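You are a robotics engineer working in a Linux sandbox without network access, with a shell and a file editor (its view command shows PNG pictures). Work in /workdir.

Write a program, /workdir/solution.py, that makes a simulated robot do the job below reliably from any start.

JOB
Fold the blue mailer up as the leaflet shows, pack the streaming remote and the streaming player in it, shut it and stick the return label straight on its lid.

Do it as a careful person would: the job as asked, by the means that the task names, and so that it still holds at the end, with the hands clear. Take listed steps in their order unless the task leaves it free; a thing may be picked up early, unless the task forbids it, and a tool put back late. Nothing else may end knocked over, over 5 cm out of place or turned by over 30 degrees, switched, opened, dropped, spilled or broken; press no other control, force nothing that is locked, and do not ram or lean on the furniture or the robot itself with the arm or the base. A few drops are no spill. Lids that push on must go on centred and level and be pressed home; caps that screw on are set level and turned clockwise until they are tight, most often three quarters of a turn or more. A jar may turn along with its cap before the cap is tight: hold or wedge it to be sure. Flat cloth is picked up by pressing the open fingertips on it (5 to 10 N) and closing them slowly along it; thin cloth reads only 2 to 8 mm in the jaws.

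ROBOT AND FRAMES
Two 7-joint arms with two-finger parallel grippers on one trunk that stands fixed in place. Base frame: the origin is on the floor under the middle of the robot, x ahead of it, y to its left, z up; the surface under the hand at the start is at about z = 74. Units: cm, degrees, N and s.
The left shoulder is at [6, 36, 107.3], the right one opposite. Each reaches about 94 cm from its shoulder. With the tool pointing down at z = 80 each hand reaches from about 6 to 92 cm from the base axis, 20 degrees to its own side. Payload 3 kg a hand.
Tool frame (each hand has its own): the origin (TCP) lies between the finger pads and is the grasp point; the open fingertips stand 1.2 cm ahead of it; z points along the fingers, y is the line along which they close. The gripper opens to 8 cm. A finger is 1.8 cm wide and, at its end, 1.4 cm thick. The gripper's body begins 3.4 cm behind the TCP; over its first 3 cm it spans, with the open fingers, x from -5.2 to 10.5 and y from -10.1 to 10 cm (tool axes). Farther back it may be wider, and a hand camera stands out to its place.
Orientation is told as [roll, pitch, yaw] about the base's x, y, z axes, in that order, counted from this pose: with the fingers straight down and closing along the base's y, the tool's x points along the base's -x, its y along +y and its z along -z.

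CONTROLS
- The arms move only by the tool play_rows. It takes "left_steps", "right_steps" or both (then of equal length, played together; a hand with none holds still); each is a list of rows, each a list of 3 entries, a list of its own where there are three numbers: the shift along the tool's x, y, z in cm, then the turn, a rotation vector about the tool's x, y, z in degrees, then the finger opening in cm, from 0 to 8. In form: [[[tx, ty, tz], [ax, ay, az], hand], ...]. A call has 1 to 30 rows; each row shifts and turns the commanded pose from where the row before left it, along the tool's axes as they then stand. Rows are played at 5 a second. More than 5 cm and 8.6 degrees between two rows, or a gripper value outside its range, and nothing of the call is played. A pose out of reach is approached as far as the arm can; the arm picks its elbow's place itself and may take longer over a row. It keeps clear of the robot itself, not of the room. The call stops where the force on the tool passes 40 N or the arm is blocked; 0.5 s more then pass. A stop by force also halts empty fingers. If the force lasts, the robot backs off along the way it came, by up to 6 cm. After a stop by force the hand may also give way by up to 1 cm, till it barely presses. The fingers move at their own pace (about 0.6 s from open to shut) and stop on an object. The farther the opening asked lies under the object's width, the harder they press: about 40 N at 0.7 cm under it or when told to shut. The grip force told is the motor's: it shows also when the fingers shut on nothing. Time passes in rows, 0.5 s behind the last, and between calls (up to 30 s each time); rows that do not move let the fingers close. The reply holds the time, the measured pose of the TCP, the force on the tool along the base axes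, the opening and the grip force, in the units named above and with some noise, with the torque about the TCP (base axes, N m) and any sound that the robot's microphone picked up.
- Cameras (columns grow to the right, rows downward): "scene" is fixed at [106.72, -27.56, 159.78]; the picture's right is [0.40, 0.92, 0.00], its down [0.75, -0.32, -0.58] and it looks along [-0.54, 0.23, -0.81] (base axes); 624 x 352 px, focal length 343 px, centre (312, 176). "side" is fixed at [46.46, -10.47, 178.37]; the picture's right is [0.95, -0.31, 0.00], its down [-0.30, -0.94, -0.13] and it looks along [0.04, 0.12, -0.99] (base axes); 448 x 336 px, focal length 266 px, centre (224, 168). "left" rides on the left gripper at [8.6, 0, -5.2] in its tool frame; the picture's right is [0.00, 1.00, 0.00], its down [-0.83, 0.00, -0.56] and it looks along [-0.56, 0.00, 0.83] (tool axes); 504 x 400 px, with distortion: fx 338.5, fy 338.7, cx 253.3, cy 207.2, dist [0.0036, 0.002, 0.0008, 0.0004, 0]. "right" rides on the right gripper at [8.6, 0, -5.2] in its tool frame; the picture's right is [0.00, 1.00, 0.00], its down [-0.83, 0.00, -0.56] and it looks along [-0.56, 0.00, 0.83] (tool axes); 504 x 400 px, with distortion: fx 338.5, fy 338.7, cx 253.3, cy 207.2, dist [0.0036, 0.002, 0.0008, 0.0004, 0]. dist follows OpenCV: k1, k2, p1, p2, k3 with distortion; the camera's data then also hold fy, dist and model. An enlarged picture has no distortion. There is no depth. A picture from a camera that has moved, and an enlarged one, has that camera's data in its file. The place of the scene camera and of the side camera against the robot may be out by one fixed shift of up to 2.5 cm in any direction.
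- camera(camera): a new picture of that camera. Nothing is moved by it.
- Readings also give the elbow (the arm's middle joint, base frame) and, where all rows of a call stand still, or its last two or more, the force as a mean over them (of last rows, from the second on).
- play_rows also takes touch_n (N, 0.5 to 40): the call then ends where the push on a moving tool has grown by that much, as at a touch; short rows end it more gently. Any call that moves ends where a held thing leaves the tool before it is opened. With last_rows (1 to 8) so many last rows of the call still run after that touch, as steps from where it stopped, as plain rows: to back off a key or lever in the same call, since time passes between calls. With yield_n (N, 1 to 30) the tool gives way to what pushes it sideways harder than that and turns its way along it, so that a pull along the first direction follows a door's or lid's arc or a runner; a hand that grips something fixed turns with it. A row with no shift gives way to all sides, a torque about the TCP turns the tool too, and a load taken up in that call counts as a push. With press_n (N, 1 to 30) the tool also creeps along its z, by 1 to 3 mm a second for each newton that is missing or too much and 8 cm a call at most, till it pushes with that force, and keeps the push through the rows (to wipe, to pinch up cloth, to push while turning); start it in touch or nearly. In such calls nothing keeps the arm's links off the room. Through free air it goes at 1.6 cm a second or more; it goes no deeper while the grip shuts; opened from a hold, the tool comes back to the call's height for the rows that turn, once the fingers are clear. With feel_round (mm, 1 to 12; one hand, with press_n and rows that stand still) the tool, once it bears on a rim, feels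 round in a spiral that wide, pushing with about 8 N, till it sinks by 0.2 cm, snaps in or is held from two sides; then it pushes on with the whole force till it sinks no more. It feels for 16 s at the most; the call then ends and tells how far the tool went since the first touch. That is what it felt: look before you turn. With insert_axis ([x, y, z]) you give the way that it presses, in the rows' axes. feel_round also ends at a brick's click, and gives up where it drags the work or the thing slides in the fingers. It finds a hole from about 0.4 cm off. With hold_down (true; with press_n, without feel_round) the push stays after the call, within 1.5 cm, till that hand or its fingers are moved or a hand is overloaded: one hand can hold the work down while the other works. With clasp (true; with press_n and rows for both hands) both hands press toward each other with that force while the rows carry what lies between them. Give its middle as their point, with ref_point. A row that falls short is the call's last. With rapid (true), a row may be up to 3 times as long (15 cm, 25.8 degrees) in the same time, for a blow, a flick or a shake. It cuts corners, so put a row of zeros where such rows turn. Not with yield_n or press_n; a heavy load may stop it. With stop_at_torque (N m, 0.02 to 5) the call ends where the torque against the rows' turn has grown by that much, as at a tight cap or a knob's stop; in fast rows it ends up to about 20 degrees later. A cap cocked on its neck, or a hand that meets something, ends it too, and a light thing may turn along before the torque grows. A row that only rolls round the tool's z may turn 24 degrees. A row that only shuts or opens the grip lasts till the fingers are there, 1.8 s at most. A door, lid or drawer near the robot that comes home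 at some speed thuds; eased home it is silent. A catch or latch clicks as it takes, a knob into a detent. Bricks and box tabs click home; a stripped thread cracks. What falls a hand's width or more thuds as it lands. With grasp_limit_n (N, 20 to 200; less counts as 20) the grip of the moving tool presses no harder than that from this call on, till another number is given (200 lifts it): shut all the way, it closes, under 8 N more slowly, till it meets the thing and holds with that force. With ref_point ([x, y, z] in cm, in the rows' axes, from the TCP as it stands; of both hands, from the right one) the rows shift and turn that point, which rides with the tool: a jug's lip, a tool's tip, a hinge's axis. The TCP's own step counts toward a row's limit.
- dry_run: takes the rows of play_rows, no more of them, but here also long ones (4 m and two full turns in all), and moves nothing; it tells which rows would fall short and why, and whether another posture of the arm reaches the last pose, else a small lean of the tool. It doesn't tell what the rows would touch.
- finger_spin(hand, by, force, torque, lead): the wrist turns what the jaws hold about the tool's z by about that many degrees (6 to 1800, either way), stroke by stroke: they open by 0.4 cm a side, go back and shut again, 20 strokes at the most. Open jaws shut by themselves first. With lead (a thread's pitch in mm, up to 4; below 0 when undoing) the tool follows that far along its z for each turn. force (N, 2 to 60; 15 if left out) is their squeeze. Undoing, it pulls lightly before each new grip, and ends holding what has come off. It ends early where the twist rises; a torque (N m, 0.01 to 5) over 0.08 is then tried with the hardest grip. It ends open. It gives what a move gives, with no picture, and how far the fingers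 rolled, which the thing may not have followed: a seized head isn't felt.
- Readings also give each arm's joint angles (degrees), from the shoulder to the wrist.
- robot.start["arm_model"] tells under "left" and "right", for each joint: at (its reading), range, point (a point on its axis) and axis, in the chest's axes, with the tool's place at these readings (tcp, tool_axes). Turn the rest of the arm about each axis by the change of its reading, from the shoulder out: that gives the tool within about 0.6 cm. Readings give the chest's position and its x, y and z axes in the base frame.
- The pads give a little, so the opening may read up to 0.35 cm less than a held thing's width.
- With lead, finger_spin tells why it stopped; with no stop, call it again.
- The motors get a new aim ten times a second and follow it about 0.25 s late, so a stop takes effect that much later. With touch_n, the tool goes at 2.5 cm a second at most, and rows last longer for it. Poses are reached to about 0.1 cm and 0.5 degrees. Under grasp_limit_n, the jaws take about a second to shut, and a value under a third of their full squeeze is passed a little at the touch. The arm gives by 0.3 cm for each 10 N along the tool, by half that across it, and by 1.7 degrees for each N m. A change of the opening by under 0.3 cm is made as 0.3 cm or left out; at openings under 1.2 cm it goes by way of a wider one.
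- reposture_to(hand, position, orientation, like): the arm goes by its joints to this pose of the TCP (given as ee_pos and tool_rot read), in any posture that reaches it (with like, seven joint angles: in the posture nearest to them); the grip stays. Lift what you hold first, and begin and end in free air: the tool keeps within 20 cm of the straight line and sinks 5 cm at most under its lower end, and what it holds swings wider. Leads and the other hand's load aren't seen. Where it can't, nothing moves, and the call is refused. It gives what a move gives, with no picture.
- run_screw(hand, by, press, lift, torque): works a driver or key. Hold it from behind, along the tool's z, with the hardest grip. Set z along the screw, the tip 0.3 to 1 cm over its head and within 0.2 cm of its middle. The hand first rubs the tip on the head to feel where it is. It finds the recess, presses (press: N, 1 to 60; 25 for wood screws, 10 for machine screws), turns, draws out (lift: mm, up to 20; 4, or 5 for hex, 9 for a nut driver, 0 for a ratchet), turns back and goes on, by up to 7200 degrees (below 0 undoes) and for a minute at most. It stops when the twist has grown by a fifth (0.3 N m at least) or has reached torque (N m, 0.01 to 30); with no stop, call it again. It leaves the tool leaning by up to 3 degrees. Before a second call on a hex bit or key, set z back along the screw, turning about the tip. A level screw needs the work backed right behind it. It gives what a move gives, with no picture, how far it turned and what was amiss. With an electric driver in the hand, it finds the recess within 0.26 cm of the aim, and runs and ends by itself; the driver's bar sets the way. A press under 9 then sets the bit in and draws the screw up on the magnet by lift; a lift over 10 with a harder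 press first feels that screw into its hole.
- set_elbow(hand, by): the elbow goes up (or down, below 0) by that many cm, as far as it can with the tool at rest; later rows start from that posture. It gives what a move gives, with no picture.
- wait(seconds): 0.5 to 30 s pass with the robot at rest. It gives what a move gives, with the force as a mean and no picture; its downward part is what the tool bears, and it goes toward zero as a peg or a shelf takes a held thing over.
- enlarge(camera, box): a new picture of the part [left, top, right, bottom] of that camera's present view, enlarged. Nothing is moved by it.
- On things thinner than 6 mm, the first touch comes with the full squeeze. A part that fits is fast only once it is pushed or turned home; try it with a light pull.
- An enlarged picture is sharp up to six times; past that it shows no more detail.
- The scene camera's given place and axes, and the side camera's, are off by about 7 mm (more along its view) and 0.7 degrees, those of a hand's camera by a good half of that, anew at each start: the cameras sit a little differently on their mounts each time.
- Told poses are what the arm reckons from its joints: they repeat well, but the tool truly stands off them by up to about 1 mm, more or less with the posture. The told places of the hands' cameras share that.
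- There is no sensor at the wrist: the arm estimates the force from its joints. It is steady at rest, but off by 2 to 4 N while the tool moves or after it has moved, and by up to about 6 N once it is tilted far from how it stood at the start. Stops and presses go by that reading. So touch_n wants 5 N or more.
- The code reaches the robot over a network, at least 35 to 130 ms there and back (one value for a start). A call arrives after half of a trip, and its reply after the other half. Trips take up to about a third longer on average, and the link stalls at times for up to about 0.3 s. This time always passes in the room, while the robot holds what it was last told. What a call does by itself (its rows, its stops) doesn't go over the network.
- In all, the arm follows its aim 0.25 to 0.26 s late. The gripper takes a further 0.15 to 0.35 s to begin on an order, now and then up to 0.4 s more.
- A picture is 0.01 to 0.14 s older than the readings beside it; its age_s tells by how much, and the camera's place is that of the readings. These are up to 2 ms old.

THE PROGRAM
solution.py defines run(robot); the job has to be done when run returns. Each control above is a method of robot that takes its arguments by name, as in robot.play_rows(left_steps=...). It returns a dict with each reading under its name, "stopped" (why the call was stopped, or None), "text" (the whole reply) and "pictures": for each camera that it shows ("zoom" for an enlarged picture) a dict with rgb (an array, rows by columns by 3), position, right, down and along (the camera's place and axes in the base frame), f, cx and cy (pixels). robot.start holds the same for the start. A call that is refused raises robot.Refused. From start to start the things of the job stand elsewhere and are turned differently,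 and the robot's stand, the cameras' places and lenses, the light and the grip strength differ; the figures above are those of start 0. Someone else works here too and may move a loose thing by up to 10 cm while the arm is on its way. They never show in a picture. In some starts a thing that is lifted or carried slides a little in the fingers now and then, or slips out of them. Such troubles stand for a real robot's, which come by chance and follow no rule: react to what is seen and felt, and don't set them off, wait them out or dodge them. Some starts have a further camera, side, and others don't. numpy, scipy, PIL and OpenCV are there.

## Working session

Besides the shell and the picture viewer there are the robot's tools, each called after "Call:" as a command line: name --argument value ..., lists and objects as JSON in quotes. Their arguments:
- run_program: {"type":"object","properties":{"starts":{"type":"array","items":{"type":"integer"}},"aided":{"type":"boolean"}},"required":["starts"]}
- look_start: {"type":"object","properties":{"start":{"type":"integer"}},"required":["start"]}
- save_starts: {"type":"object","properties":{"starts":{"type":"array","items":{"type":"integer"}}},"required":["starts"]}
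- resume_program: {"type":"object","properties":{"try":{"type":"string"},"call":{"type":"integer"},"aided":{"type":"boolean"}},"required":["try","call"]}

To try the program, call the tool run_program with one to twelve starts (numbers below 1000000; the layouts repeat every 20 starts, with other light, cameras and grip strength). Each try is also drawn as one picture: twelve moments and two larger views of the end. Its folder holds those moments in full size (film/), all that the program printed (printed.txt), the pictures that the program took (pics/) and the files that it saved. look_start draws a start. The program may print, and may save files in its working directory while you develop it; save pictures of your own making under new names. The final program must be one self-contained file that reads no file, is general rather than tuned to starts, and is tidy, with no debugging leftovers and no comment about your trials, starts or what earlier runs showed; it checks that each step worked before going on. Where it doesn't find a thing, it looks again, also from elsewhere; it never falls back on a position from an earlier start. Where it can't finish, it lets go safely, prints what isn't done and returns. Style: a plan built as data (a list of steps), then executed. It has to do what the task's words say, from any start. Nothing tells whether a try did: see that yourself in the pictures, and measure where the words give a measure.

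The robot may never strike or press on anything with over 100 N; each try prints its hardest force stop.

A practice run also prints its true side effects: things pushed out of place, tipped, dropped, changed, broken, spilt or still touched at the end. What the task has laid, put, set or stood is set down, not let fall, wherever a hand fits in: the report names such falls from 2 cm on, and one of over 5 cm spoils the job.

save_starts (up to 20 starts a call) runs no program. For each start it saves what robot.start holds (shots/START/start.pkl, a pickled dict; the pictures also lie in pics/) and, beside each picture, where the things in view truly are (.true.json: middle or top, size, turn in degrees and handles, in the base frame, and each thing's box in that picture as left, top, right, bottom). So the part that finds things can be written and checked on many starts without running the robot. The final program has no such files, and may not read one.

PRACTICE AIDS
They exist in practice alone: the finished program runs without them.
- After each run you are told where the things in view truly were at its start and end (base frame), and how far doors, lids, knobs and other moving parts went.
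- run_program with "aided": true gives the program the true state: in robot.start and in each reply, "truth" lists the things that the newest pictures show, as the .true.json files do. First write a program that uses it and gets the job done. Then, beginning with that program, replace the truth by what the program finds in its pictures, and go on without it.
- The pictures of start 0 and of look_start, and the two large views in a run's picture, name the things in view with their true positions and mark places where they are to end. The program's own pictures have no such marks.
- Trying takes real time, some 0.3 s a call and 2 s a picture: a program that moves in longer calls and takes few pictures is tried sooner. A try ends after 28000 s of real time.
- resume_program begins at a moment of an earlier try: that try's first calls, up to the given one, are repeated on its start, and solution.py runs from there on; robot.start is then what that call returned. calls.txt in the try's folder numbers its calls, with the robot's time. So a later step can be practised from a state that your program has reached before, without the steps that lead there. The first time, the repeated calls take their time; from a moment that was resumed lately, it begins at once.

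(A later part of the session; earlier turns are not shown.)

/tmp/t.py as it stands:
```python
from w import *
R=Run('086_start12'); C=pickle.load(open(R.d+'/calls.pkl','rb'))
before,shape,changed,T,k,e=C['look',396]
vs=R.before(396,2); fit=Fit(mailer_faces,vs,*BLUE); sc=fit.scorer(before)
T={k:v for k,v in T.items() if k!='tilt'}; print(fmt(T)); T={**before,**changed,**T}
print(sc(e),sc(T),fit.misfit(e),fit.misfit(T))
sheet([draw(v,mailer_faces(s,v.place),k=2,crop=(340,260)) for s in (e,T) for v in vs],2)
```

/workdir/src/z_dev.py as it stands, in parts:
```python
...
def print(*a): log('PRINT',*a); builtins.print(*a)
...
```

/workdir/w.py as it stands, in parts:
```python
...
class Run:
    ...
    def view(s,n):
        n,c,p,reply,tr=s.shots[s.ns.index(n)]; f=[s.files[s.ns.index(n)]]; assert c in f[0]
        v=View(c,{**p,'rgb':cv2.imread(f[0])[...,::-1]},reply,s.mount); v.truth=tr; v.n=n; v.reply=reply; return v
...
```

```bash
cd /workdir && cat src/e_pack.py src/f_plan.py src/z_dev.py mk lg lo w.py
```

```text
class Job(Folding):
    """Adds the things to pack and the label."""

    def hover(self, slab, R=None):
        """Go over a thing with the left hand, turned to take it or as R has it, until a close look finds it there."""
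        for _ in range(4):
            place = self.place.get(slab) or self.find('left', slab, vec(self.edge + 22, 32, TABLE), 32)
            turn = ori(wrap(place.yaw, -90, 180)) if R is None else R
            self.arms.travel('left', (place.o + 15 * Z, turn, 8.0), self.clear)
            seen = self.place[slab] = find_slab([self.view('left')], slab, place.o, 14)
            if seen and np.linalg.norm(seen.o - place.o) < 2:
                return seen
        raise Trouble(slab.name + ' does not stay where it was seen')

    def pick(self, slab):
        """Take a thing across its width and lift it a little."""
        arms, h, place = self.arms, 'left', self.hover(slab)
        pose = place.o + 0.6 * Z, ori(wrap(place.yaw, -90, 180)), min(slab.width + 2.6, 8)
        arms.travel(h, shifted(pose, 2.5 * Z), TABLE)
        arms.settle(h, pose, step=0.4, touch_n=12)
        arms.move(h, [pose[:2] + (slab.width + g,) for g in (2, 1.4, 0.8, 0.4)])
        arms.grip(h, slab.width - 1.2)
        self.carry(slab, shifted(arms.pose[h], 1.9 * Z), step=0.5)

    def carry(self, slab, path, **options):
        self.arms.move('left', path, rest=1, **options)
        if abs(self.arms.width('left') - slab.width + 0.15) > 0.45:
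            self.place[slab] = None
            raise Trouble(slab.name + ' is not in the fingers')

    def release(self, slab):
        self.arms.move('left', [self.arms.pose['left'][:2] + (slab.width + g,) for g in (0, 0.6)], rest=3)

    def check_aside(self, slab, goal):
        self.let_up('left')
        self.place[slab] = Frame(goal, 90)
        if np.linalg.norm(self.hover(slab).o - goal) > 3:
            raise Trouble(slab.name + ' is not out of the way')

    def set_remote_aside(self):
        goal = vec(max(self.edge + 7, 37.5), min(LEFT_LIMIT + 16, self.end - 7.5), TABLE)
        self.pick(REMOTE)
        self.carry(REMOTE, (goal + 2.5 * Z, ori(-90), REMOTE.width - 1.2), step=1.2, turn=5)
        self.arms.move('left', shifted(self.arms.pose['left'], -1.9 * Z), step=0.3, rest=1)
        self.release(REMOTE)
        self.check_aside(REMOTE, goal)

    def draw_player_aside(self):
        """A fingertip on its top draws the player near and then to the left, which needs less room than a grip."""
        arms, h, goal = self.arms, 'left', vec(self.edge + 18.5, LEFT_LIMIT + 7, TABLE)
        start = self.hover(PLAYER, ori(55)).o
        near = vec(goal[0], np.clip(start[1], LEFT_LIMIT - 7, goal[1]), TABLE)
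        poses = [(p + (PLAYER.height - 0.25) * Z, ori(55), 0.0) for p in (start, near, goal)]
        arms.travel(h, shifted(poses[0], 1.5 * Z), TABLE)
        arms.move(h, poses[0], step=0.2, rest=1)
        arms.move(h, poses[1:], step=0.5, rest=1)
        self.check_aside(PLAYER, goal)

    def pack(self, slab, level):
        """Lay a thing in the box, with its underside at `level`."""
        arms, h = self.arms, 'left'

        def pose(u, z, opening=slab.width - 1.2):
            return self.box.pose(vec(u, 0.5, z), ori(-90), opening)

        self.pick(slab)
        beside = vec(max(arms.pose[h][0][0], 43), self.state['y'] + 21, TABLE + 2.5), *pose(0, 0)[1:]
        self.carry(slab, beside, step=1.5, turn=5)
        self.carry(slab, [shifted(beside, 6.2 * Z), pose(-2.5, 8.7)], step=1.5)
        self.carry(slab, [pose(0, 8.2), pose(0, level + 1.6)], step=0.6)
        arms.move(h, pose(0, level + 0.5), step=0.2, rest=1)
        self.release(slab)
        arms.settle(h, [pose(0, 7.5, slab.width + 0.6), pose(-2.5, 9, slab.width + 0.6)], step=0.8)
        self.place[slab] = find_slab([self.view_from(h, self.box.o, ori(0, 28, 0), 30)], slab, self.box.o + level * Z, 3)
        if not self.place[slab]:
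            raise Trouble(slab.name + ' is not in the box')

    def take_label(self):
        """Lift the label's free end with one pad, pinch it and peel it off the feeder. Returns which way the wrist is flipped."""
        arms, h = self.arms, 'right'
        label = self.find(h, LABEL, self.place[LABEL].o, 14)
        s = 1 if label.yaw > np.degrees(np.arctan2(label.o[1] + 36, label.o[0] - 24)) else -1

        def pose(x, z, opening):
            return label.pose(*at((x, 0, z), ori(-90 * s, 45, 180), opening, (0, -s * opening / 2, 0)))

        arms.swing(h, pose(-5.5, 6, 4), (0, 15, 0, 145, 140 * s, 30, -55 * s))
        arms.move(h, [pose(-5.5, -1.7, 4), pose(-2.7, -1.7, 4)], step=0.8, rest=1)
        arms.move(h, [pose(-2.7, -0.4, 2.6), pose(-2.6, 0.85, 1.2)], step=0.3, rest=2)
        arms.grip(h, 0.0)
        arms.move(h, pose(-0.7, 5, 0), step=0.3, rest=1)
        arms.move(h, pose(-1.5, 9, 0), step=0.6, rest=1)
        return s

    def lay_label(self):
        """Set the label's far end on the lid and roll the rest down behind it."""
        arms, h, s = self.arms, 'right', self.take_label()

        def pose(u, z, opening=0.0):
            return self.box.pose(*at((u, -2, RIM + z), ori(-90 * s, 45, 180), opening, (0, -s * opening / 2, 0)))

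        arms.swing(h, pose(-0.7, 11), (20, 10, 10, 140, -110, 35, 60 if s < 0 else -120))
        arms.move(h, pose(-0.7, 5.2), step=0.5, rest=1)
        arms.move(h, [pose(-1.7, 3.6), pose(-2.4, 2.2), pose(-2.6, 1.6)], step=0.2, rest=1)
        arms.move(h, [pose(-2.6, 1.6, g) for g in (0.6, 1.2, 1.8)], rest=3)
        arms.move(h, pose(-6.5, 1.6, 1.8), step=0.2, rest=1)
        self.let_up(h, 7)

    def press_label(self):
        """Dab the label down, from the end that was laid first to the other."""
        arms, h = self.arms, 'left'
        label = self.find(h, LABEL, self.box.o + (RIM + 0.1) * Z, 6)
        dabs = [label.pose(vec(u, 0, 1.0), ori(), opening) for u in np.linspace(3.2, -3.2, 5) for opening in (0.0, 2.9)]
        arms.travel(h, dabs[0], self.clear)
        for pose in dabs:
            arms.move(h, [pose] * 3 + [shifted(pose, -1.3 * Z)] * 3 + [pose], step=0.35)
        self.let_up(h)


# ---------------------------------------------------------------- the plan

# How far a step needs the table free on either side of the mailer's middle, and whether the front wall has to overhang the table.
Room = namedtuple('Room', 'right left at_edge', defaults=(False,))
# `expect` gives, for each crease that the step works, its usual angle and the least and the most that will do.
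Step = namedtuple('Step', 'what act args room expect', defaults=((), None, {}))


def ears(s):
    return {('back ear', s): (85, 50, 130), ('front ear', s): (76, 50, 130)}


LEFT_ROOM, RIGHT_ROOM = Room(24, 35.5), Room(37.5, 22)
PLAN = [
    Step('find the mailer, the table edge and the label', Job.survey),
    Step('set the remote aside', Job.set_remote_aside),
    Step('draw the player aside', Job.draw_player_aside),
    Step('raise the front wall', Job.raise_front, (), Room(24, 40, True), {'front': (56, 47, 110)}),
    Step('bend the back wall', Job.bend_back),
    Step('raise the back wall', Job.raise_back, (), None, {'back': (73, 55, 100), 'lid': (8, -20, 40)}),
    Step('crease the front wall', Job.crease_front, (), LEFT_ROOM,
         {'front': (90, 72, 115), ('front ear', 1): (-20, -70, 30), ('front ear', -1): (-20, -70, 30)}),
    Step('fold the left ears in', Job.fold_ears, (1,), LEFT_ROOM, {**ears(1), 'back': (64, 50, 100)}),
    Step('fold the right ears in', Job.fold_ears, (-1,), RIGHT_ROOM, ears(-1)),
    Step('raise the right side wall', Job.raise_side, (-1,), RIGHT_ROOM, {('outer', -1): (35, 20, 100)}),
    Step('roll the right inner wall in and lock it', Job.lock_right, (), RIGHT_ROOM,
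         {'front': (86, 72, 102), 'back': (84, 72, 102), 'lid': (0, -40, 40)}),
    Step('raise the left side wall', Job.raise_side, (1,), LEFT_ROOM, {('outer', 1): (35, 20, 100)}),
    Step('roll the left inner wall in and lock it', Job.lock_left, (), LEFT_ROOM, {'lid': (0, -40, 40)}),
    Step('fold the left wing in', Job.fold_wing, (1,), LEFT_ROOM, {('wing', 1): (92, 70, 130)}),
    Step('fold the right wing in', Job.fold_wing, (-1,), Room(31.5, 22), {('wing', -1): (92, 70, 130)}),
    Step('fold the tuck flap in', Job.crease_tuck, (), None, {'tuck': (59, 35, 110), 'lid': (-54, -90, -25)}),
    Step('pack the remote', Job.pack, (REMOTE, 0.3)),
    Step('pack the player', Job.pack, (PLAYER, 0.3 + REMOTE.height)),
    Step('bring the lid over', Job.bring_lid_over, (), None, {'lid': (7, -15, 50)}),
    Step('tuck the lid in', Job.tuck_in, (), None, {'lid': (88, 70, 100), 'tuck': (90, 0, 180)}),
    Step('press the lid home', Job.press_lid, (), None, {'lid': (90, 86, 100)}),
    Step('lay the label on the lid', Job.lay_label),
    Step('press the label on', Job.press_label),
]


def let_go(job):
    """Open the fingers, draw them back and park both hands."""
    arms = job.arms
    for h in HANDS:
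        if not arms.parked(h):
            arms.resync(h)
            tip, R, _ = arms.pose[h]
            opening = min(arms.width(h) + 2.5, 8)
            arms.play({h: [(tip, R, opening)] * 4 + [(tip - 5 * R[:, 2], R, opening)]}, step=1.0, again=2)
    job.park()


def attempt(job, step):
    """Do one step, and see that the creases it worked have come to rest as they should."""
    usual = {name: angles[0] for name, angles in step.expect.items()}
    if job.state:
        job.clear = max(height(job.state), height({**job.state, **usual}), TABLE + 9) + 4
    if step.room:
        job.bring(step.room)
    step.act(job, *step.args)
    job.park()
    job.look(usual)
    for name, (_, least, most) in step.expect.items():
        if not least <= job.state[name] <= most:
            raise Trouble(f'the crease {name} stands at {job.state[name]:.0f} degrees')
    job.shape.update(usual)
    job.shape.update(job.locked)


def execute(job, plan):
    for k, step in enumerate(plan):
        for again in (False, True, True, True):
            try:
                if again and job.state:
                    job.look({name: job.state[name] for name in step.expect})
                attempt(job, step)
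                break
            except (Trouble, job.robot.Refused) as trouble:
                print(f'{step.what}: {trouble}')
                let_go(job)
        else:
            print('Not done:', '; '.join(s.what for s in plan[k:]))
            return
    print('The mailer is folded, packed, shut and labelled.')


def run(robot):
    execute(Job(robot), PLAN)


# ---------------------------------------------------------------- development only
import builtins, pickle, sys, time, base64, traceback
np.set_printoptions(precision=2,suppress=True,linewidth=170)
_f=open('log.txt','w')
_g=open('loud.txt','w')
def loud(*a): builtins.print(*a,file=_g,flush=True)
def log(*a): builtins.print(*a,file=_f,flush=True); loud(*a)
def print(*a): log('PRINT',*a); builtins.print(*a)
SH={'front wall':'front','back wall':'back','lid':'lid','tuck flap':'tuck'}
for _n,_s in SIDE.items(): SH.update({_n+' '+a:(b,_s) for a,b in (('inner wall','inner'),('wall top','top'),('outer wall','outer'),('front ear','front ear'),('back ear','back ear'),('lid wing','wing'))})
def short(k): return k[0].upper() if k in('front','back') else k if isinstance(k,str) else 'LR'[k[1]<0]+''.join(w[0] for w in k[0].split()).upper()
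PIV={'back wall':(5.39,0),'front wall':(-5.41,0),'left outer wall':(0,9.33),'right outer wall':(0,-9.33)}
def true_state(tr):
    A={t['name']:t for t in (tr['things'] if isinstance(tr,dict) else tr)}; s={SH[n[12:]]:t['now'] for n,t in A.items() if 'now' in t and n.startswith('blue')}
    m=A.get('blue mailer')
    if m: s.update(x=m['centre'][0],y=m['centre'][1],yaw=m['yaw']+90,tilt=m['tilt'])
    a=[(0,0)]*bool(m)+[p for n,p in PIV.items() if 'blue mailer '+n in A]; b=([m['centre'][:2]] if m else [])+[A['blue mailer '+n]['pivot'][:2] for n in PIV if 'blue mailer '+n in A]
    if len(a)>2:
        a=np.array(a,float);b=np.array(b); a0=a-a.mean(0);b0=b-b.mean(0)
        th=np.degrees(np.arctan2((a0[:,0]*b0[:,1]-a0[:,1]*b0[:,0]).sum(),(a0*b0).sum())); s['x'],s['y']=b.mean(0)-rot(Z,th)[:2,:2]@a.mean(0); s['yaw']=th
    return s,A
def fmt(s,ref={}):
    return ('(%.2f %.2f %.1f) '%(s['x'],s['y'],s['yaw']) if 'x' in s else '')+('tilt%d '%s['tilt'] if abs(s.get('tilt',0))>.9 else '')+' '.join('%s=%.0f'%(short(k),s[k]) for k in FLAT if k in s and k!='tilt' and abs(s[k]-ref.get(k,0))>3.5)
class Count:
    def __init__(s,r): s.r=r; s.n=0; s.start=r.start; s.Refused=r.Refused; s.loud=0; s.T={}; s.shots=[]; s.calls={}
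    def __getattr__(s,k):
        f=getattr(s.r,k)
        def g(**kw):
            out=f(**kw); s.n+=1
            if k=='camera':
                s.shots.append((s.n,kw['camera'],{a:b for a,b in out['pictures'][kw['camera']].items() if a!='rgb'},{a:b for a,b in s.job.arms.reply.items() if a not in('pictures','truth')},out.get('truth')))
                if 'truth' in out: t,A=true_state(out['truth']); s.T.update(t); s.A=A
                return out
            s.calls[s.n]=(k,kw,{a:b for a,b in out.items() if a!='pictures'})
            fr=sys._getframe(1); w=[]
            while fr and len(w)<2:
                if fr.f_code.co_name not in('play','both','move','settle','grip','travel','rise','swing'): w.append(fr.f_code.co_name+':%d'%fr.f_lineno)
                fr=fr.f_back
            if out['stopped']: log(f'  STOP@{s.n}',w[0],out['stopped'][:110])
            for l in out['text'].split('\n'):
                if not l.startswith(('t:','left','right','chest','stop')) and (k=='play_rows' or 'sound' in l): log(f'  >>@{s.n}',w[0],l[:150])
            H=[h for h in HANDS if h+'_steps' in kw or kw.get('hand')==h]
            F=max(np.linalg.norm(out[h+'_contact_force']) for h in H)
            if s.job.state and min(reading(out,h)[0][2] for h in H)<104:
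                B=s.job.box; (log if F>36 else loud)(f'   [{w[0]} @{s.n}]',*[f"{h[0]}:{B.local(reading(out,h)[0]).round(1)} F{(np.array(out[h+'_contact_force'])@B.M).round().astype(int)} g{out[h+'_gripper_width']:.2f}" for h in H],
                    '|',fmt(true_state(out['truth'])[0],s.job.shape) if 'truth' in out else '')
            return out
        return g
class Dev(Job):
    def look(s,changed=()):
        s.robot.T={}; before=dict(s.state)
        try: Job.look(s,changed)
        finally:
            T=s.robot.T; e=s.state; s.robot.calls['look',s.robot.n]=(before,dict(s.shape),dict(changed),dict(T),sum(s.arms.parked(h) for h in HANDS),dict(e),dict(s.locked))
            log(f'  look@{s.robot.n} m{"/".join("%.0f"%m for m in MIS)}',fmt(e,{**s.shape,**dict.fromkeys(dict(changed),999)}),*(['| err (%.2f %.2f %.1f)'%(e['x']-T['x'],e['y']-T['y'],e['yaw']-T['yaw'])] if 'x' in T else []),
                *['%s%+.0f'%(short(k),e[k]-T[k]) for k in PANELS if k in T and abs(e[k]-T[k])>3.5],'tilt%d'%T['tilt'] if T.get('tilt') else ''); MIS.clear()
MIS=[]; _mis=Fit.misfit
def misfit(s,st): MIS.append(_mis(s,st)); return MIS[-1]
Fit.misfit=misfit
_fs=find_slab
def find_slab(views,slab,near,within):
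    p=_fs(views,slab,near,within); A=getattr(ROBOT,'A',{}); t=[t for n,t in A.items() if n.endswith(slab.name[4:])]
    log(f'  find@{ROBOT.n}',slab.name,p and (p.o.round(2).tolist(),round(p.yaw,1)),*(['true',t[0]['centre'],wrap(t[0]['yaw']+90,0,180),'tilt',t[0]['tilt']] if t else []))
    return p
_attempt=attempt; SNAP={}; TRIES={}
def attempt(job,step):
    k=PLAN.index(step); R=job.robot; R.loud=k in LOUD
    SNAP.setdefault(k,dict(n=R.n,job={a:getattr(job,a) for a in('mount','shape','locked','state','edge','end','clear')},place={s.name:p and (p.o,p.yaw) for s,p in job.place.items()},
        reply={a:b for a,b in job.arms.reply.items() if a not in('pictures','truth')},pose=job.arms.pose))
    SNAP[k]=pickle.loads(pickle.dumps(SNAP[k])); pickle.dump(SNAP,open('snap.pkl','wb'))
    log(f'== {k} {step.what} @{R.n} t{job.arms.reply["t"]:.0f} real{time.time()-T0:.0f}')
    TRIES[k]=TRIES.get(k,0)+1
    if TRIES[k]>2 and 'truth' in R.start: raise Trouble('dev: skipped')
    _attempt(job,step)
    if k==0: log('  edge %.2f end %.1f'%(job.edge,job.end),*[m.round(1) for m in job.mount.values()])
def run(robot):
    global ROBOT,T0
    T0=time.time(); first=0; ROBOT=R=Count(robot)
    RESUME=robot.start['t']>0 and globals()['RESUME']
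    if RESUME:
        first,S=pickle.loads(base64.b64decode(RESUME)); R.start=S['reply']; R.n=S['n']
    job=R.job=Dev(R)
    if RESUME:
        job.__dict__.update(S['job']); job.arms.pose=S['pose']; job.place={s:S['place'][s.name] and Frame(*S['place'][s.name]) for s in(REMOTE,PLAYER,LABEL) if s.name in S['place']}
    if RESUME and 'truth' in robot.start:
        t=true_state(robot.start['truth'])[0]; log('resumed',fmt(t,job.state))
        if any(abs(t[k]-job.state[k])>(1 if k in('x','y') else 25) for k in t if k in job.state): log('DIVERGED'); return
    try: EXP(job) if 'EXP' in globals() else execute(job,PLAN[first:LAST+1])
    except Exception: log(traceback.format_exc()); raise
    finally: pickle.dump(R.calls,open('calls.pkl','wb')); pickle.dump(R.shots,open('shots.pkl','wb')); log(f'END @{R.n} real{time.time()-T0:.0f}')
#!/usr/bin/env python3
"mk [final] [last=N] [loud=a,b] [from=RUNDIR:STEP]"
import sys,glob,pickle,base64,py_compile
o=dict(a.split('=') for a in sys.argv[1:] if '=' in a)
s=''.join(open(f).read() for f in sorted(glob.glob('/workdir/src/[a-f]_*.py')))
if 'final' not in sys.argv:
    res=None
    if 'from' in o:
        r,k=o['from'].split(':'); d,=glob.glob(f'/workdir/runs/{r}*'); S=pickle.load(open(d+'/snap.pkl','rb'))[int(k)]; S['job'].setdefault('end',60); res=base64.b64encode(pickle.dumps((int(k),S))).decode(); print('resume',d.split('/')[-1],'call',S['n'])
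    s+=open('/workdir/src/z_dev.py').read()+(open(o['exp']).read() if 'exp' in o else '')+f"RESUME={res!r}\nLAST={o.get('last',99)}\nLOUD=[{o.get('loud','')}]\n"
open('/workdir/solution.py','w').write(s); py_compile.compile('/workdir/solution.py',doraise=True)
#!/bin/bash
# lg [firststep] [width]
n=$(ls -d /workdir/runs/* | tail -1 | xargs basename | cut -d_ -f1)
for d in /workdir/runs/${n}_*; do echo $d; awk -v k="${1:-0}" '/^== /{on=($2>=k)} on||/^PRINT|STOP|^END/' $d/log.txt | grep -v 'Not done' | cut -c1-${2:-200}; done
#!/bin/bash
# lo RUN_start STEP [width]
awk -v k="$2" '/^== /{on=($2==k)} on' /workdir/runs/$1*/loud.txt | cut -c1-${3:-220}
"offline: views of a run"
import pickle,sys,time,glob,numpy as np,cv2
G={}; exec(''.join(open(f).read() for f in sorted(glob.glob('/workdir/src/[a-f]_*.py'))),G)
_z=open('/workdir/src/z_dev.py').read(); exec(_z[_z.index("SH={"):_z.index("class Count")],G); globals().update(G)
np.set_printoptions(precision=2,suppress=True,linewidth=170)
class Run:
    def __init__(s,r):
        s.d,=glob.glob(f'/workdir/runs/{r}*'); s.shots=pickle.load(open(s.d+'/shots.pkl','rb')); s.snap=pickle.load(open(s.d+'/snap.pkl','rb'))
        s.mount=s.snap[max(s.snap)]['job']['mount']; s.ns=[a[0] for a in s.shots]
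        s.files=sorted(glob.glob(s.d+'/pics/*.png'),key=lambda f:int(f.split('/')[-1].split('_')[0]))[-len(s.ns):]
    def view(s,n):
        n,c,p,reply,tr=s.shots[s.ns.index(n)]; f=[s.files[s.ns.index(n)]]; assert c in f[0]
        v=View(c,{**p,'rgb':cv2.imread(f[0])[...,::-1]},reply,s.mount); v.truth=tr; v.n=n; v.reply=reply; return v
    def before(s,n,k=2): return [s.view(m) for m in s.ns if m<=n][-k:] if k>9 else [s.view(m) for m in [m for m in s.ns if m<=n][-k:]]
def draw(v,faces=(),col=(255,255,0),k=1,mask=None,crop=None):
    im=np.clip(v.rgb*(205,175,130)*(.6+.4*v.free[...,None]),0,255).astype('u1')
    if mask is not None: im[mask]=(255,0,0)
    im=cv2.resize(im,None,fx=k,fy=k,interpolation=cv2.INTER_CUBIC)
    for f in faces: cv2.polylines(im,[np.rint(((v.project(f)+.5)*k-.5)*16).astype('i4')],True,col,1,cv2.LINE_AA,4)
    if crop:
        c=(v.project(np.vstack(faces)).mean(0)*k).astype(int); im=im[max(0,c[1]-crop[1]):c[1]+crop[1],max(0,c[0]-crop[0]):c[0]+crop[0]]
    return im
def sheet(ims,cols,f='/workdir/v/a.png'):
    H=max(i.shape[0] for i in ims);W=max(i.shape[1] for i in ims); S=np.zeros((H*-(-len(ims)//cols),W*cols,3),'u1')
    for k,i in enumerate(ims): S[k//cols*H:k//cols*H+i.shape[0],k%cols*W:k%cols*W+i.shape[1]]=i
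    cv2.imwrite(f,S[...,::-1])
def wrong(v,s): return (cover(v.free.shape,Fit.outlines(v,mailer_faces(s,v.place)))!=is_blue(v.rgb))&(v.free>0)

def relook(R,n,state,shape,changed,k=2):
    "the program's look on saved pictures"
    J=Bench.__new__(Bench); vs={v.name:v for v in R.before(n,k)}; J.state,J.shape=state,shape; J.view=lambda h:vs[h]
    J.arms=type('A',(),{'parked':lambda s,h:h in vs})(); t=time.time()
    try: J.look(changed); m=Fit(mailer_faces,list(vs.values()),*BLUE).misfit(J.state)
    except Trouble: m=-1
    return J.state,m,time.time()-t
```

```bash
cd /workdir && cat t.py | head -30; cat > t2.py <<'E'
from w import *
R=Run('087_start12') if glob.glob('runs/087_start12*') else None
print(glob.glob('runs/087*'))
E
python3 t2.py; ./lg 16 170 | head -80
```

```text
from w import *
R=Run('087_start12'); C=pickle.load(open(R.d+'/calls.pkl','rb')); ims=[]
v=R.view(445); p=find_slab([v],PLAYER,vec(54.1,44,74),14); print(p.o,p.yaw)
ims.append(draw(v,PLAYER.faces(dict(x=p.o[0],y=p.o[1],z=74,yaw=p.yaw),0),k=1)); ims.append(draw(v,mask=is_white(v.rgb)))
v=R.view(459); ims.append(draw(v)); 
for n in (482,533):
  e=C['look',n][5]
  for v in R.before(n,2): ims.append(draw(v,mailer_faces(e,v.place),k=2,crop=(252,200)))
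for v in R.before(503,2): ims.append(draw(v,mailer_faces(C['look',503][5],v.place),k=2,crop=(252,200)))
sheet(ims,3)
for n in (527,529,539): print(fmt(true_state(C[n][2]['truth'])[0]))
['runs/087_start12', 'runs/087_start17']
/workdir/runs/087_start12
  STOP@109 draw_floor:871 stopped in row 3 (left hand): the force on the tool passed its limit at 40 N (the readings are from after the 
  STOP@170 crease_front:919 stopped in row 15 (right hand): the force on the tool changed by as much as was asked; the commanded pose now 
  STOP@171 crease_front:919 stopped in row 7 (right hand): the force on the tool changed by as much as was asked; the commanded pose now l
== 16 pack the remote @422 t994 real1635
  find@424 the remote ([42.64, 48.62, 74.0], -90.1) true [42.6, 48.5, 74.8] -90.0 tilt 0
  find@438 the remote ([55.0, 0.25, 74.3], -90.0) true [54.9, 0.1, 75.1] -89.0 tilt 0
  look@443 m4 (55.28 -0.15 1.1)  | err (0.18 0.02 -0.1) LT-10 RT-14 
== 17 pack the player @443 t1040 real1691
  find@445 the player ([55.65, 43.68, 74.0], -19.2) true [54.2, 44.2, 74.8] -19.0 tilt 0
  find@459 the player ([55.27, 2.17, 75.9], 85.2) true [55.3, 2.0, 76.7] -88.0 tilt 0
  look@464 m1 (55.25 -1.18 -1.7)  | err (0.05 -0.08 0.3) LT-10 RT-14 RI+14 
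== 18 bring the lid over @464 t1084 real1744
  look@482 m23/23/23/23 (55.30 -1.04 -1.7) lid=8 LW=65 | err (0.10 0.06 0.3) LT-10 LW-26 RT-14 RI+14 
== 19 tuck the lid in @482 t1126 real1817
  STOP@495 tuck_in:1136 stopped in row 14 (left hand): the held thing left the tool; the commanded pose is now the measured one
  look@503 m13/13/13/13 (54.64 -1.15 -0.8) lid=27 tuck=71 | err (0.04 -0.05 0.2) LT-10 RT-14 RI+14 
PRINT tuck the lid in: the crease lid stands at 27 degrees
  look@505 m13/13/13/13 (54.69 -1.15 -0.8) lid=27 tuck=71 | err (0.09 -0.05 0.2) LT-10 RT-14 RI+14 
== 19 tuck the lid in @505 t1183 real1918
  look@525 m3 (55.06 -1.24 -0.9) lid=75 tuck=102 | err (-0.04 -0.04 0.1) LT-10 RT-14 RI+14 
== 20 press the lid home @525 t1242 real2011
  look@533 m2 (55.13 -1.37 -0.1) lid=119 | err (0.03 -0.17 -0.1) LT-10 RT-14 RI+14 
PRINT press the lid home: the crease lid stands at 119 degrees
  look@535 m0 (55.21 -1.30 -0.4) lid=109 | err (0.11 -0.10 -0.4) LT-10 RT-14 RI+14 
== 20 press the lid home @535 t1260 real2032
  look@543 m0 (55.12 -1.25 0.1) lid=84 tuck=94 | err (0.02 -0.05 0.1) LT-10 RT-14 RI+14 
PRINT press the lid home: the crease lid stands at 84 degrees
  look@545 m7/0 (55.11 -1.28 0.0) lid=83 tuck=95 | err (0.01 -0.08 0.0) LT-10 RT-14 RI+14 
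== 20 press the lid home @545 t1279 real2050
PRINT press the lid home: dev: skipped
  look@547 m7 (55.18 -1.29 -0.3) lid=130 tuck=96 | err (0.08 -0.09 -0.3) LT-10 RT-14 RI+14 
== 20 press the lid home @547 t1279 real2053
PRINT press the lid home: dev: skipped
END @547 real2053
/workdir/runs/087_start17
  STOP@68 drag:801 stopped in row 14 (right hand): the force on the tool passed its limit at 40 N (the readings are from after th
PRINT raise the front wall: stopped in row 14 (right hand): the force on the tool passed its limit at 40 N (the readings are from after the stop); the commanded pose is n
  STOP@113 raise_front:857 stopped in row 4 (left hand): the force on the tool passed its limit at 40 N (the readings are from after the 
PRINT raise the front wall: stopped in row 4 (left hand): the force on the tool passed its limit at 40 N (the readings are from after the stop); the commanded pose is now
PRINT raise the front wall: dev: skipped
PRINT raise the front wall: dev: skipped
END @121 real313
```

```bash
cd /workdir && cat > t2.py <<'E'
from w import *
R=Run('087_start12'); v=R.view(445)
for y in range(60,215,12): print(y, v.rgb[y,225], (v.rgb[y,225,2]/v.rgb[y,225,0]).round(2),'table', v.rgb[y,330],(v.rgb[y,330,2]/v.rgb[y,330,0]).round(2))
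E
python3 t2.py; ./lo 087_start12 19 200 | head -60; ./lo 087_start12 20 200 | head -12
```

```text
60 [0.25 0.22 0.19] 0.76 table [0.43 0.38 0.28] 0.65
72 [0.53 0.56 0.57] 1.09 table [0.43 0.38 0.28] 0.64
84 [0.56 0.59 0.61] 1.09 table [0.43 0.38 0.27] 0.63
96 [0.55 0.59 0.6 ] 1.08 table [0.43 0.39 0.28] 0.64
108 [0.56 0.59 0.6 ] 1.08 table [0.49 0.45 0.35] 0.72
120 [0.59 0.63 0.67] 1.13 table [0.6  0.59 0.53] 0.88
132 [0.72 0.79 0.9 ] 1.25 table [0.71 0.71 0.68] 0.96
144 [0.87 0.97 1.14] 1.3 table [0.7  0.69 0.65] 0.93
156 [1.01 1.13 1.35] 1.34 table [0.68 0.66 0.61] 0.91
168 [1.07 1.2  1.45] 1.35 table [0.72 0.71 0.69] 0.96
180 [1.08 1.21 1.46] 1.35 table [0.78 0.77 0.75] 0.97
192 [1.09 1.21 1.47] 1.35 table [0.85 0.84 0.82] 0.96
204 [1.06 1.16 1.37] 1.29 table [0.91 0.9  0.89] 0.98
== 19 tuck the lid in @482 t1126 real1817
   [hold_down:726 @483] r:[ -3.9 -11.7  11. ] F[ 1  3 -2] g0.00 | (55.21 -1.07 -2.6) RT=94 RI=86
   [hold_down:727 @484] r:[-4.  -8.7  8.3] F[ 1  2 -1] g0.00 | (55.21 -1.07 -2.6) RT=94 RI=86
   [hold_down:728 @485] r:[-3.8 -8.7  6.9] F[0 3 0] g0.00 | (55.21 -1.07 -2.6) LT=90 RT=94 RI=86
   [hold_down:729 @486] r:[-3.8 -8.7  6.8] F[-2  4 13] g0.00 | (55.21 -1.07 -2.6) LT=90 RT=94 RI=86
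   [tuck_in:1129 @487] l:[ 4.7  1.  22.7] F[2 0 0] g7.96 | (55.20 -1.09 -2.3) RT=94 RI=86
   [tuck_in:1131 @488] l:[-1.1  1.  15.1] F[3 0 1] g7.96 | (55.20 -1.10 -2.4) lid=19 LT=90 RT=94 RI=86
   [tuck_in:1131 @489] l:[-1.4  1.  13. ] F[ 3 -1  2] g7.66 | (55.19 -1.06 -2.2) lid=34 LT=90 RT=94 RI=86
   [tuck_in:1132 @490] l:[ 0.1  0.9 10.4] F[-1 -2  4] g5.46 | (55.10 -1.03 -1.8) lid=37 tuck=121 LT=90 RT=94 RI=86
   [tuck_in:1134 @491] r:[ -4.9 -16.7  10.3] F[ 1  2 -3] g0.00 | (55.31 -1.08 -2.3) lid=37 tuck=120 LT=90 LI=90 RT=94
   [park:187 @492] r:[ -4.9 -16.6  24.1] F[ 1  2 -2] g0.00 | (55.31 -1.08 -2.3) lid=37 tuck=120 LT=90 LI=90 RT=94
  STOP@495 tuck_in:1136 stopped in row 14 (left hand): the held thing left the tool; the commanded pose is now the measured one
   [tuck_in:1136 @495] l:[-1.1  1.   8.2] F[0 0 2] g5.32 | (55.31 -1.13 -1.7) lid=56 tuck=122 LT=90 LI=90 RT=94
   [tuck_in:1136 @496] l:[-1.1  0.9  7.4] F[ 0  0 10] g5.24 | (55.74 -1.18 -1.6) lid=64 tuck=120 LT=90 LI=90 RT=94
   [tuck_in:1137 @497] l:[-2.7  1.   8.1] F[2 0 1] g7.85 | (55.00 -1.13 -1.4) lid=70 tuck=103 LT=90 LI=90 RT=94
   [let_up:740 @498] l:[-1.9  1.1 15.4] F[ 2 -1 -1] g7.85 | (54.60 -1.11 -0.8) lid=26 tuck=72 LT=90 LI=90 RT=94
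   [park:187 @499] l:[-1.8  1.  24.6] F[ 1 -1  0] g7.85 | (54.60 -1.11 -0.8) lid=26 tuck=72 LT=90 LI=90 RT=94
  look@503 m13/13/13/13 (54.64 -1.15 -0.8) lid=27 tuck=71 | err (0.04 -0.05 0.2) LT-10 RT-14 RI+14 
PRINT tuck the lid in: the crease lid stands at 27 degrees
  look@505 m13/13/13/13 (54.69 -1.15 -0.8) lid=27 tuck=71 | err (0.09 -0.05 0.2) LT-10 RT-14 RI+14 
== 19 tuck the lid in @505 t1183 real1918
   [hold_down:726 @506] r:[ -3.9 -11.5  11.2] F[ 0  3 -2] g0.00 | (54.61 -1.09 -0.8) lid=26 tuck=72 RT=94 RI=86
   [hold_down:727 @507] r:[-4.  -8.7  8.4] F[0 3 0] g0.00 | (54.61 -1.09 -0.8) lid=26 tuck=72 RT=94 RI=86
   [hold_down:728 @508] r:[-3.8 -8.7  6.9] F[ 2  2 -1] g0.00 | (54.61 -1.09 -0.8) lid=26 tuck=72 RT=94 RI=86
   [hold_down:729 @509] r:[-3.8 -8.7  6.8] F[-3  2 15] g0.00 | (54.61 -1.09 -0.8) lid=26 tuck=72 RT=94 RI=86
   [tuck_in:1129 @510] l:[ 4.5  0.8 22.8] F[2 0 1] g7.85 | (54.61 -1.09 -0.8) lid=26 tuck=72 RT=94 RI=86
   [tuck_in:1131 @511] l:[-1.1  1.  15.1] F[ 3 -1  1] g7.85 | (54.61 -1.08 -0.7) lid=26 tuck=72 LT=90 RT=94 RI=86
   [tuck_in:1131 @512] l:[-1.4  1.  13. ] F[ 3 -1  1] g7.46 | (54.61 -1.08 -0.7) lid=36 tuck=72 LT=90 RT=94 RI=86
   [tuck_in:1132 @513] l:[ 0.1  1.  10.3] F[ 0 -2  3] g5.32 | (54.61 -1.10 -0.8) lid=38 tuck=122 LT=90 RT=94 RI=86
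   [tuck_in:1134 @514] r:[ -4.9 -16.7  10.3] F[ 1  2 -3] g0.00 | (54.80 -1.11 -0.8) lid=38 tuck=121 LT=90 LI=90 RT=94
   [park:187 @515] r:[ -4.9 -16.6  20.8] F[ 0  3 -4] g0.00 | (54.80 -1.11 -0.8) lid=38 tuck=121 LT=90 LI=90 RT=94
   [tuck_in:1136 @518] l:[-1.3  0.9  7.2] F[-1  2  8] g5.24 | (55.81 -1.16 -0.6) lid=70 tuck=108 LT=90 LI=90 RT=94
   [tuck_in:1137 @519] l:[-2.8  0.9  8.1] F[1 0 2] g8.01 | (55.10 -1.23 -0.2) lid=73 tuck=102 LT=90 LI=90 RT=94
   [let_up:740 @520] l:[-1.9  1.  15.5] F[1 0 0] g8.01 | (55.10 -1.23 -0.2) lid=73 tuck=102 LT=90 LI=90 RT=94
   [park:187 @521] l:[-1.9  1.  21.3] F[2 0 0] g8.01 | (55.10 -1.23 -0.2) lid=73 tuck=102 LT=90 LI=90 RT=94
  look@525 m3 (55.06 -1.24 -0.9) lid=75 tuck=102 | err (-0.04 -0.04 0.1) LT-10 RT-14 RI+14 
== 20 press the lid home @525 t1242 real2011
   [press_lid:1141 @526] l:[-3.5 -0.  11.2] F[ 2 -1  1] g6.01 | (55.11 -1.23 -0.5) lid=73 tuck=102 LT=90 LI=90 RT=94
   [press_lid:1142 @527] l:[-3.6 -0.1  6. ] F[0 0 2] g5.98 | (55.11 -1.23 -0.5) LT=90 RT=94 RI=86
   [let_up:740 @528] l:[-3.5 -0.1 13.5] F[0 0 0] g6.01 | (55.11 -1.23 -0.5) LT=90 RT=94 RI=86
   [park:187 @529] l:[-3.6 -0.1 15. ] F[2 0 1] g6.01 | (55.11 -1.23 -0.5) LT=90 LI=90 RT=94
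  look@533 m2 (55.13 -1.37 -0.1) lid=119 | err (0.03 -0.17 -0.1) LT-10 RT-14 RI+14 
PRINT press the lid home: the crease lid stands at 119 degrees
  look@535 m0 (55.21 -1.30 -0.4) lid=109 | err (0.11 -0.10 -0.4) LT-10 RT-14 RI+14 
== 20 press the lid home @535 t1260 real2032
   [press_lid:1141 @536] l:[-3.4  0.  10.9] F[ 1 -1  0] g6.01 | (55.11 -1.23 -0.5) LT=90 RT=94 RI=86
   [press_lid:1142 @537] l:[-3.5 -0.   6. ] F[1 1 2] g6.01 | (55.11 -1.23 -0.5) LT=90 RT=94 RI=86
   [let_up:740 @538] l:[-3.5 -0.  13.5] F[2 0 0] g6.01 | (55.11 -1.23 -0.5) LT=90 RT=94 RI=86
```

```bash
cd /workdir && ./lo 087_start17 3 200 | head -60; ./lo 087_start12 3 200 | head -40
```

```text
== 3 raise the front wall @64 t122 real129
   [drag:796 @65] l:[16.4  6.4  1.7] F[ 1 -1  1] g0.00 | (43.69 -13.57 54.4) 
   [drag:796 @66] r:[ 0.1 -8.3  1.5] F[1 0 0] g0.00 | (43.68 -13.59 54.5) 
   [drag:797 @67] l:[16.4  6.5  0.3] F[ 1  4 10] g0.00 r:[-0.  -8.3  0.3] F[0 0 7] g0.00 | (43.68 -13.59 54.5) 
  STOP@68 drag:801 stopped in row 14 (right hand): the force on the tool passed its limit at 40 N (the readings are from after th
   [drag:801 @68] l:[19.4 11.2  0.3] F[0 0 1] g0.00 r:[ 3.  -3.4  0.3] F[ 0 -1  0] g1.01 | (42.13 -8.70 55.6) 
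PRINT raise the front wall: stopped in row 14 (right hand): the force on the tool passed its limit at 40 N (the readings are from after the stop); the commanded pose is now the measured one
   [let_go:1315 @69] l:[19.5 11.2  5.3] F[ 0 -1  0] g2.50 | (42.18 -8.63 55.6) 
   [let_go:1315 @70] r:[ 3.  -3.5  5.3] F[ 1  0 -1] g2.50 | (42.18 -8.63 55.6) 
   [park:187 @71] l:[19.4 11.3 15. ] F[ 1 -1  0] g2.50 | (42.18 -8.63 55.6) 
   [park:187 @74] r:[ 3.  -3.5 15. ] F[ 2  1 -1] g2.50 | (42.18 -8.62 55.5) 
  look@78 m0 (42.12 -8.68 55.6) F=-0 | err (-0.08 -0.08 -0.4) 
== 3 raise the front wall @78 t153 real166
   [drag:796 @79] l:[16.5  6.5  1.5] F[ 0  0 -1] g0.00 | (42.19 -8.61 55.5) 
   [drag:796 @80] r:[ 0.  -8.3  1.6] F[1 1 0] g0.00 | (42.18 -8.63 55.6) 
   [drag:797 @81] l:[16.5  6.5  0.3] F[0 3 9] g0.00 r:[ 0.1 -8.3  0.3] F[-2  2 10] g0.00 | (42.18 -8.63 55.6) 
   [drag:801 @82] l:[19.1  8.5  0.3] F[ 3  7 11] g0.00 r:[-2.   1.8  0.3] F[ 3 -3  6] g0.00 | (35.93 -2.90 34.6) 
   [drag:801 @83] l:[14.3  2.9  0.3] F[ 5  3 10] g0.00 r:[-7.3  8.   0.3] F[ 2 -5  9] g0.00 | (32.21 -3.21 7.3) 
   [drag:802 @84] l:[14.1  2.8  3. ] F[0 0 1] g0.00 r:[-7.4  8.2  3. ] F[2 0 0] g0.00 | (32.14 -3.26 7.1) 
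   [park:187 @85] l:[15.4  7.2 15. ] F[0 0 0] g0.00 | (32.14 -3.26 7.1) 
   [park:187 @88] r:[-1.  -7.6 15. ] F[0 1 0] g0.00 | (32.14 -3.26 7.0) 
  look@92 m0 (32.03 -3.29 7.4)  | err (-0.07 0.01 0.4) 
   [drag:796 @93] l:[16.4  6.5  1.5] F[ 1  0 -1] g0.00 | (32.14 -3.27 7.1) 
   [drag:796 @94] r:[ 0.1 -8.4  1.3] F[0 1 0] g0.00 | (32.14 -3.26 7.1) 
   [drag:797 @95] l:[16.5  6.4  0.3] F[-3  3  8] g0.00 r:[ 0.1 -8.3  0.3] F[ 2 -1 11] g0.00 | (32.14 -3.26 7.1) 
   [drag:801 @96] l:[17.8  5.6  0.3] F[-3  3  8] g0.00 r:[-0.3 -7.1  0.3] F[ 4 -4 12] g0.00 | (32.51 -2.14 1.7) 
   [drag:802 @97] l:[17.8  5.5  3. ] F[ 0  0 -1] g0.00 r:[-0.5 -7.   3. ] F[-1  0 -2] g0.00 | (32.51 -2.09 1.1) 
   [park:187 @98] l:[16.7  7.  15. ] F[ 0  0 -1] g0.00 | (32.51 -2.09 1.1) 
   [park:187 @101] r:[ 0.1 -7.7 15. ] F[ 0  0 -2] g0.00 | (32.50 -2.10 1.2) 
  look@105 m0 (32.41 -2.16 1.6) RT=4 | err (-0.09 -0.06 0.6) 
   [raise_front:851 @106] l:[-8.9 -6.   4.8] F[ 1 -1  1] g7.96 | (32.50 -2.10 1.2) 
   [raise_front:852 @107] l:[-7.2 -6.  -0.5] F[1 0 2] g7.96 | (32.50 -2.10 1.2) 
   [raise_front:853 @108] l:[-7.2 -6.1 -0.9] F[ 0  4 10] g8.00 | (32.58 -2.14 1.5) 
   [raise_front:854 @109] l:[-6.7 -6.2 -0.8] F[ 1  0 11] g7.22 | (32.62 -2.24 1.5) 
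   [raise_front:856 @110] l:[-5.9 -6.1  1.7] F[-2  0  6] g5.85 | (32.72 -2.24 1.5) F=55
   [raise_front:856 @111] l:[-4.8 -6.1  1.8] F[-5  1 10] g3.67 | (33.40 -2.10 1.9) F=77
   [raise_front:856 @112] l:[-4.1 -6.1  1.6] F[-8  3 19] g2.18 | (34.70 -1.98 2.5) F=74
  STOP@113 raise_front:857 stopped in row 4 (left hand): the force on the tool passed its limit at 40 N (the readings are from after the 
   [raise_front:857 @113] l:[-4.  -6.2  1.7] F[-1  1  4] g3.08 | (35.10 -2.00 2.4) F=66
PRINT raise the front wall: stopped in row 4 (left hand): the force on the tool passed its limit at 40 N (the readings are from after the stop); the commanded pose is now the measured one
   [let_go:1315 @114] l:[-1.6 -6.   6. ] F[-1  0  0] g5.58 | (36.30 -2.04 3.0) F=41
   [park:187 @115] l:[-1.6 -6.1 14.9] F[ 0 -1  0] g5.58 | (36.30 -2.04 3.0) F=41
  look@119 m0 (36.22 -2.06 3.1) F=41 RT=5 | err (-0.08 -0.06 0.1) RT+5 
== 3 raise the front wall @119 t246 real308
PRINT raise the front wall: dev: skipped
  look@121 m0 (36.22 -2.07 3.1) F=41 RT=5 | err (-0.08 -0.07 0.1) RT+5 
== 3 raise the front wall @121 t246 real313
PRINT raise the front wall: dev: skipped
PRINT Not done: raise the front wall; bend the back wall; raise the back wall; crease the front wall; fold the left ears in; fold the right ears in; raise the right side wall; roll the right inner wal
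END @121 real313
== 3 raise the front wall @64 t123 real131
   [drag:796 @65] l:[-0.2 17.4  1.6] F[0 0 0] g0.00 | (55.30 -5.34 3.0) 
   [drag:796 @66] r:[ 0.1 -8.2  1.5] F[ 1  1 -1] g0.00 | (55.30 -5.35 3.0) 
   [drag:797 @67] l:[ 0.  17.4  0.3] F[-1  1  8] g0.00 r:[ 0.  -8.3  0.3] F[-3  0 11] g0.00 | (55.30 -5.33 3.0) 
   [drag:801 @68] l:[-12.   20.2   0.3] F[3 2 8] g0.00 r:[-13.1  -5.6   0.3] F[ 4 -1  9] g0.00 | (43.93 -3.29 2.7) 
   [drag:801 @69] l:[-13.1  20.3   0.3] F[ 4  2 10] g0.00 r:[-14.4  -5.5   0.3] F[ 4 -1  9] g0.00 | (42.80 -3.24 2.5) 
   [drag:802 @70] l:[-13.3  20.2   3. ] F[-1  0  0] g0.00 r:[-14.6  -5.5   3. ] F[ 2  2 -3] g0.00 | (42.70 -3.21 2.5) 
   [park:187 @71] l:[-1.2 17.7 15. ] F[0 0 1] g0.00 | (42.70 -3.22 2.5) 
   [park:187 @74] r:[-1.3 -8.2 15. ] F[ 0  1 -2] g0.00 | (42.70 -3.22 2.5) 
  look@78 m0 (42.70 -3.26 2.6)  | err (0.00 -0.06 -0.4) 
   [raise_front:851 @79] l:[-8.7 -6.   4.7] F[0 0 0] g8.01 | (42.70 -3.22 2.5) 
   [raise_front:852 @80] l:[-7.3 -6.  -0.4] F[-1  0  0] g8.01 | (42.70 -3.22 2.5) 
   [raise_front:853 @81] l:[-7.2 -6.  -1. ] F[-5  8 22] g8.01 | (42.70 -3.26 2.5) 
   [raise_front:854 @82] l:[-6.8 -6.1 -0.9] F[-2  4 22] g7.30 | (42.80 -3.32 2.5) 
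   [raise_front:856 @83] l:[-6.  -6.1  1.4] F[-3  3 20] g5.74 | (42.78 -3.38 2.7) F=55
   [raise_front:856 @84] l:[-4.7 -6.2  1.7] F[-1  2 22] g3.59 | (42.80 -3.40 3.1) F=89
   [raise_front:856 @85] l:[-4.  -6.2  1.3] F[-2  1 25] g1.87 | (42.82 -3.40 2.9) F=115
   [raise_front:857 @86] l:[-7.1 -6.   2.2] F[ 2 -1  2] g8.01 | (43.00 -3.30 3.1) F=61
   [raise_front:858 @87] l:[-7.3 -6.   8.7] F[ 2 -1  1] g8.01 | (43.00 -3.30 3.1) F=61
   [park:187 @88] l:[-7.2 -5.9 15. ] F[1 0 1] g8.01 | (43.00 -3.30 3.1) F=61
  look@92 m0 (43.00 -3.35 3.0) F=61 | err (0.00 -0.05 0.0) 
```

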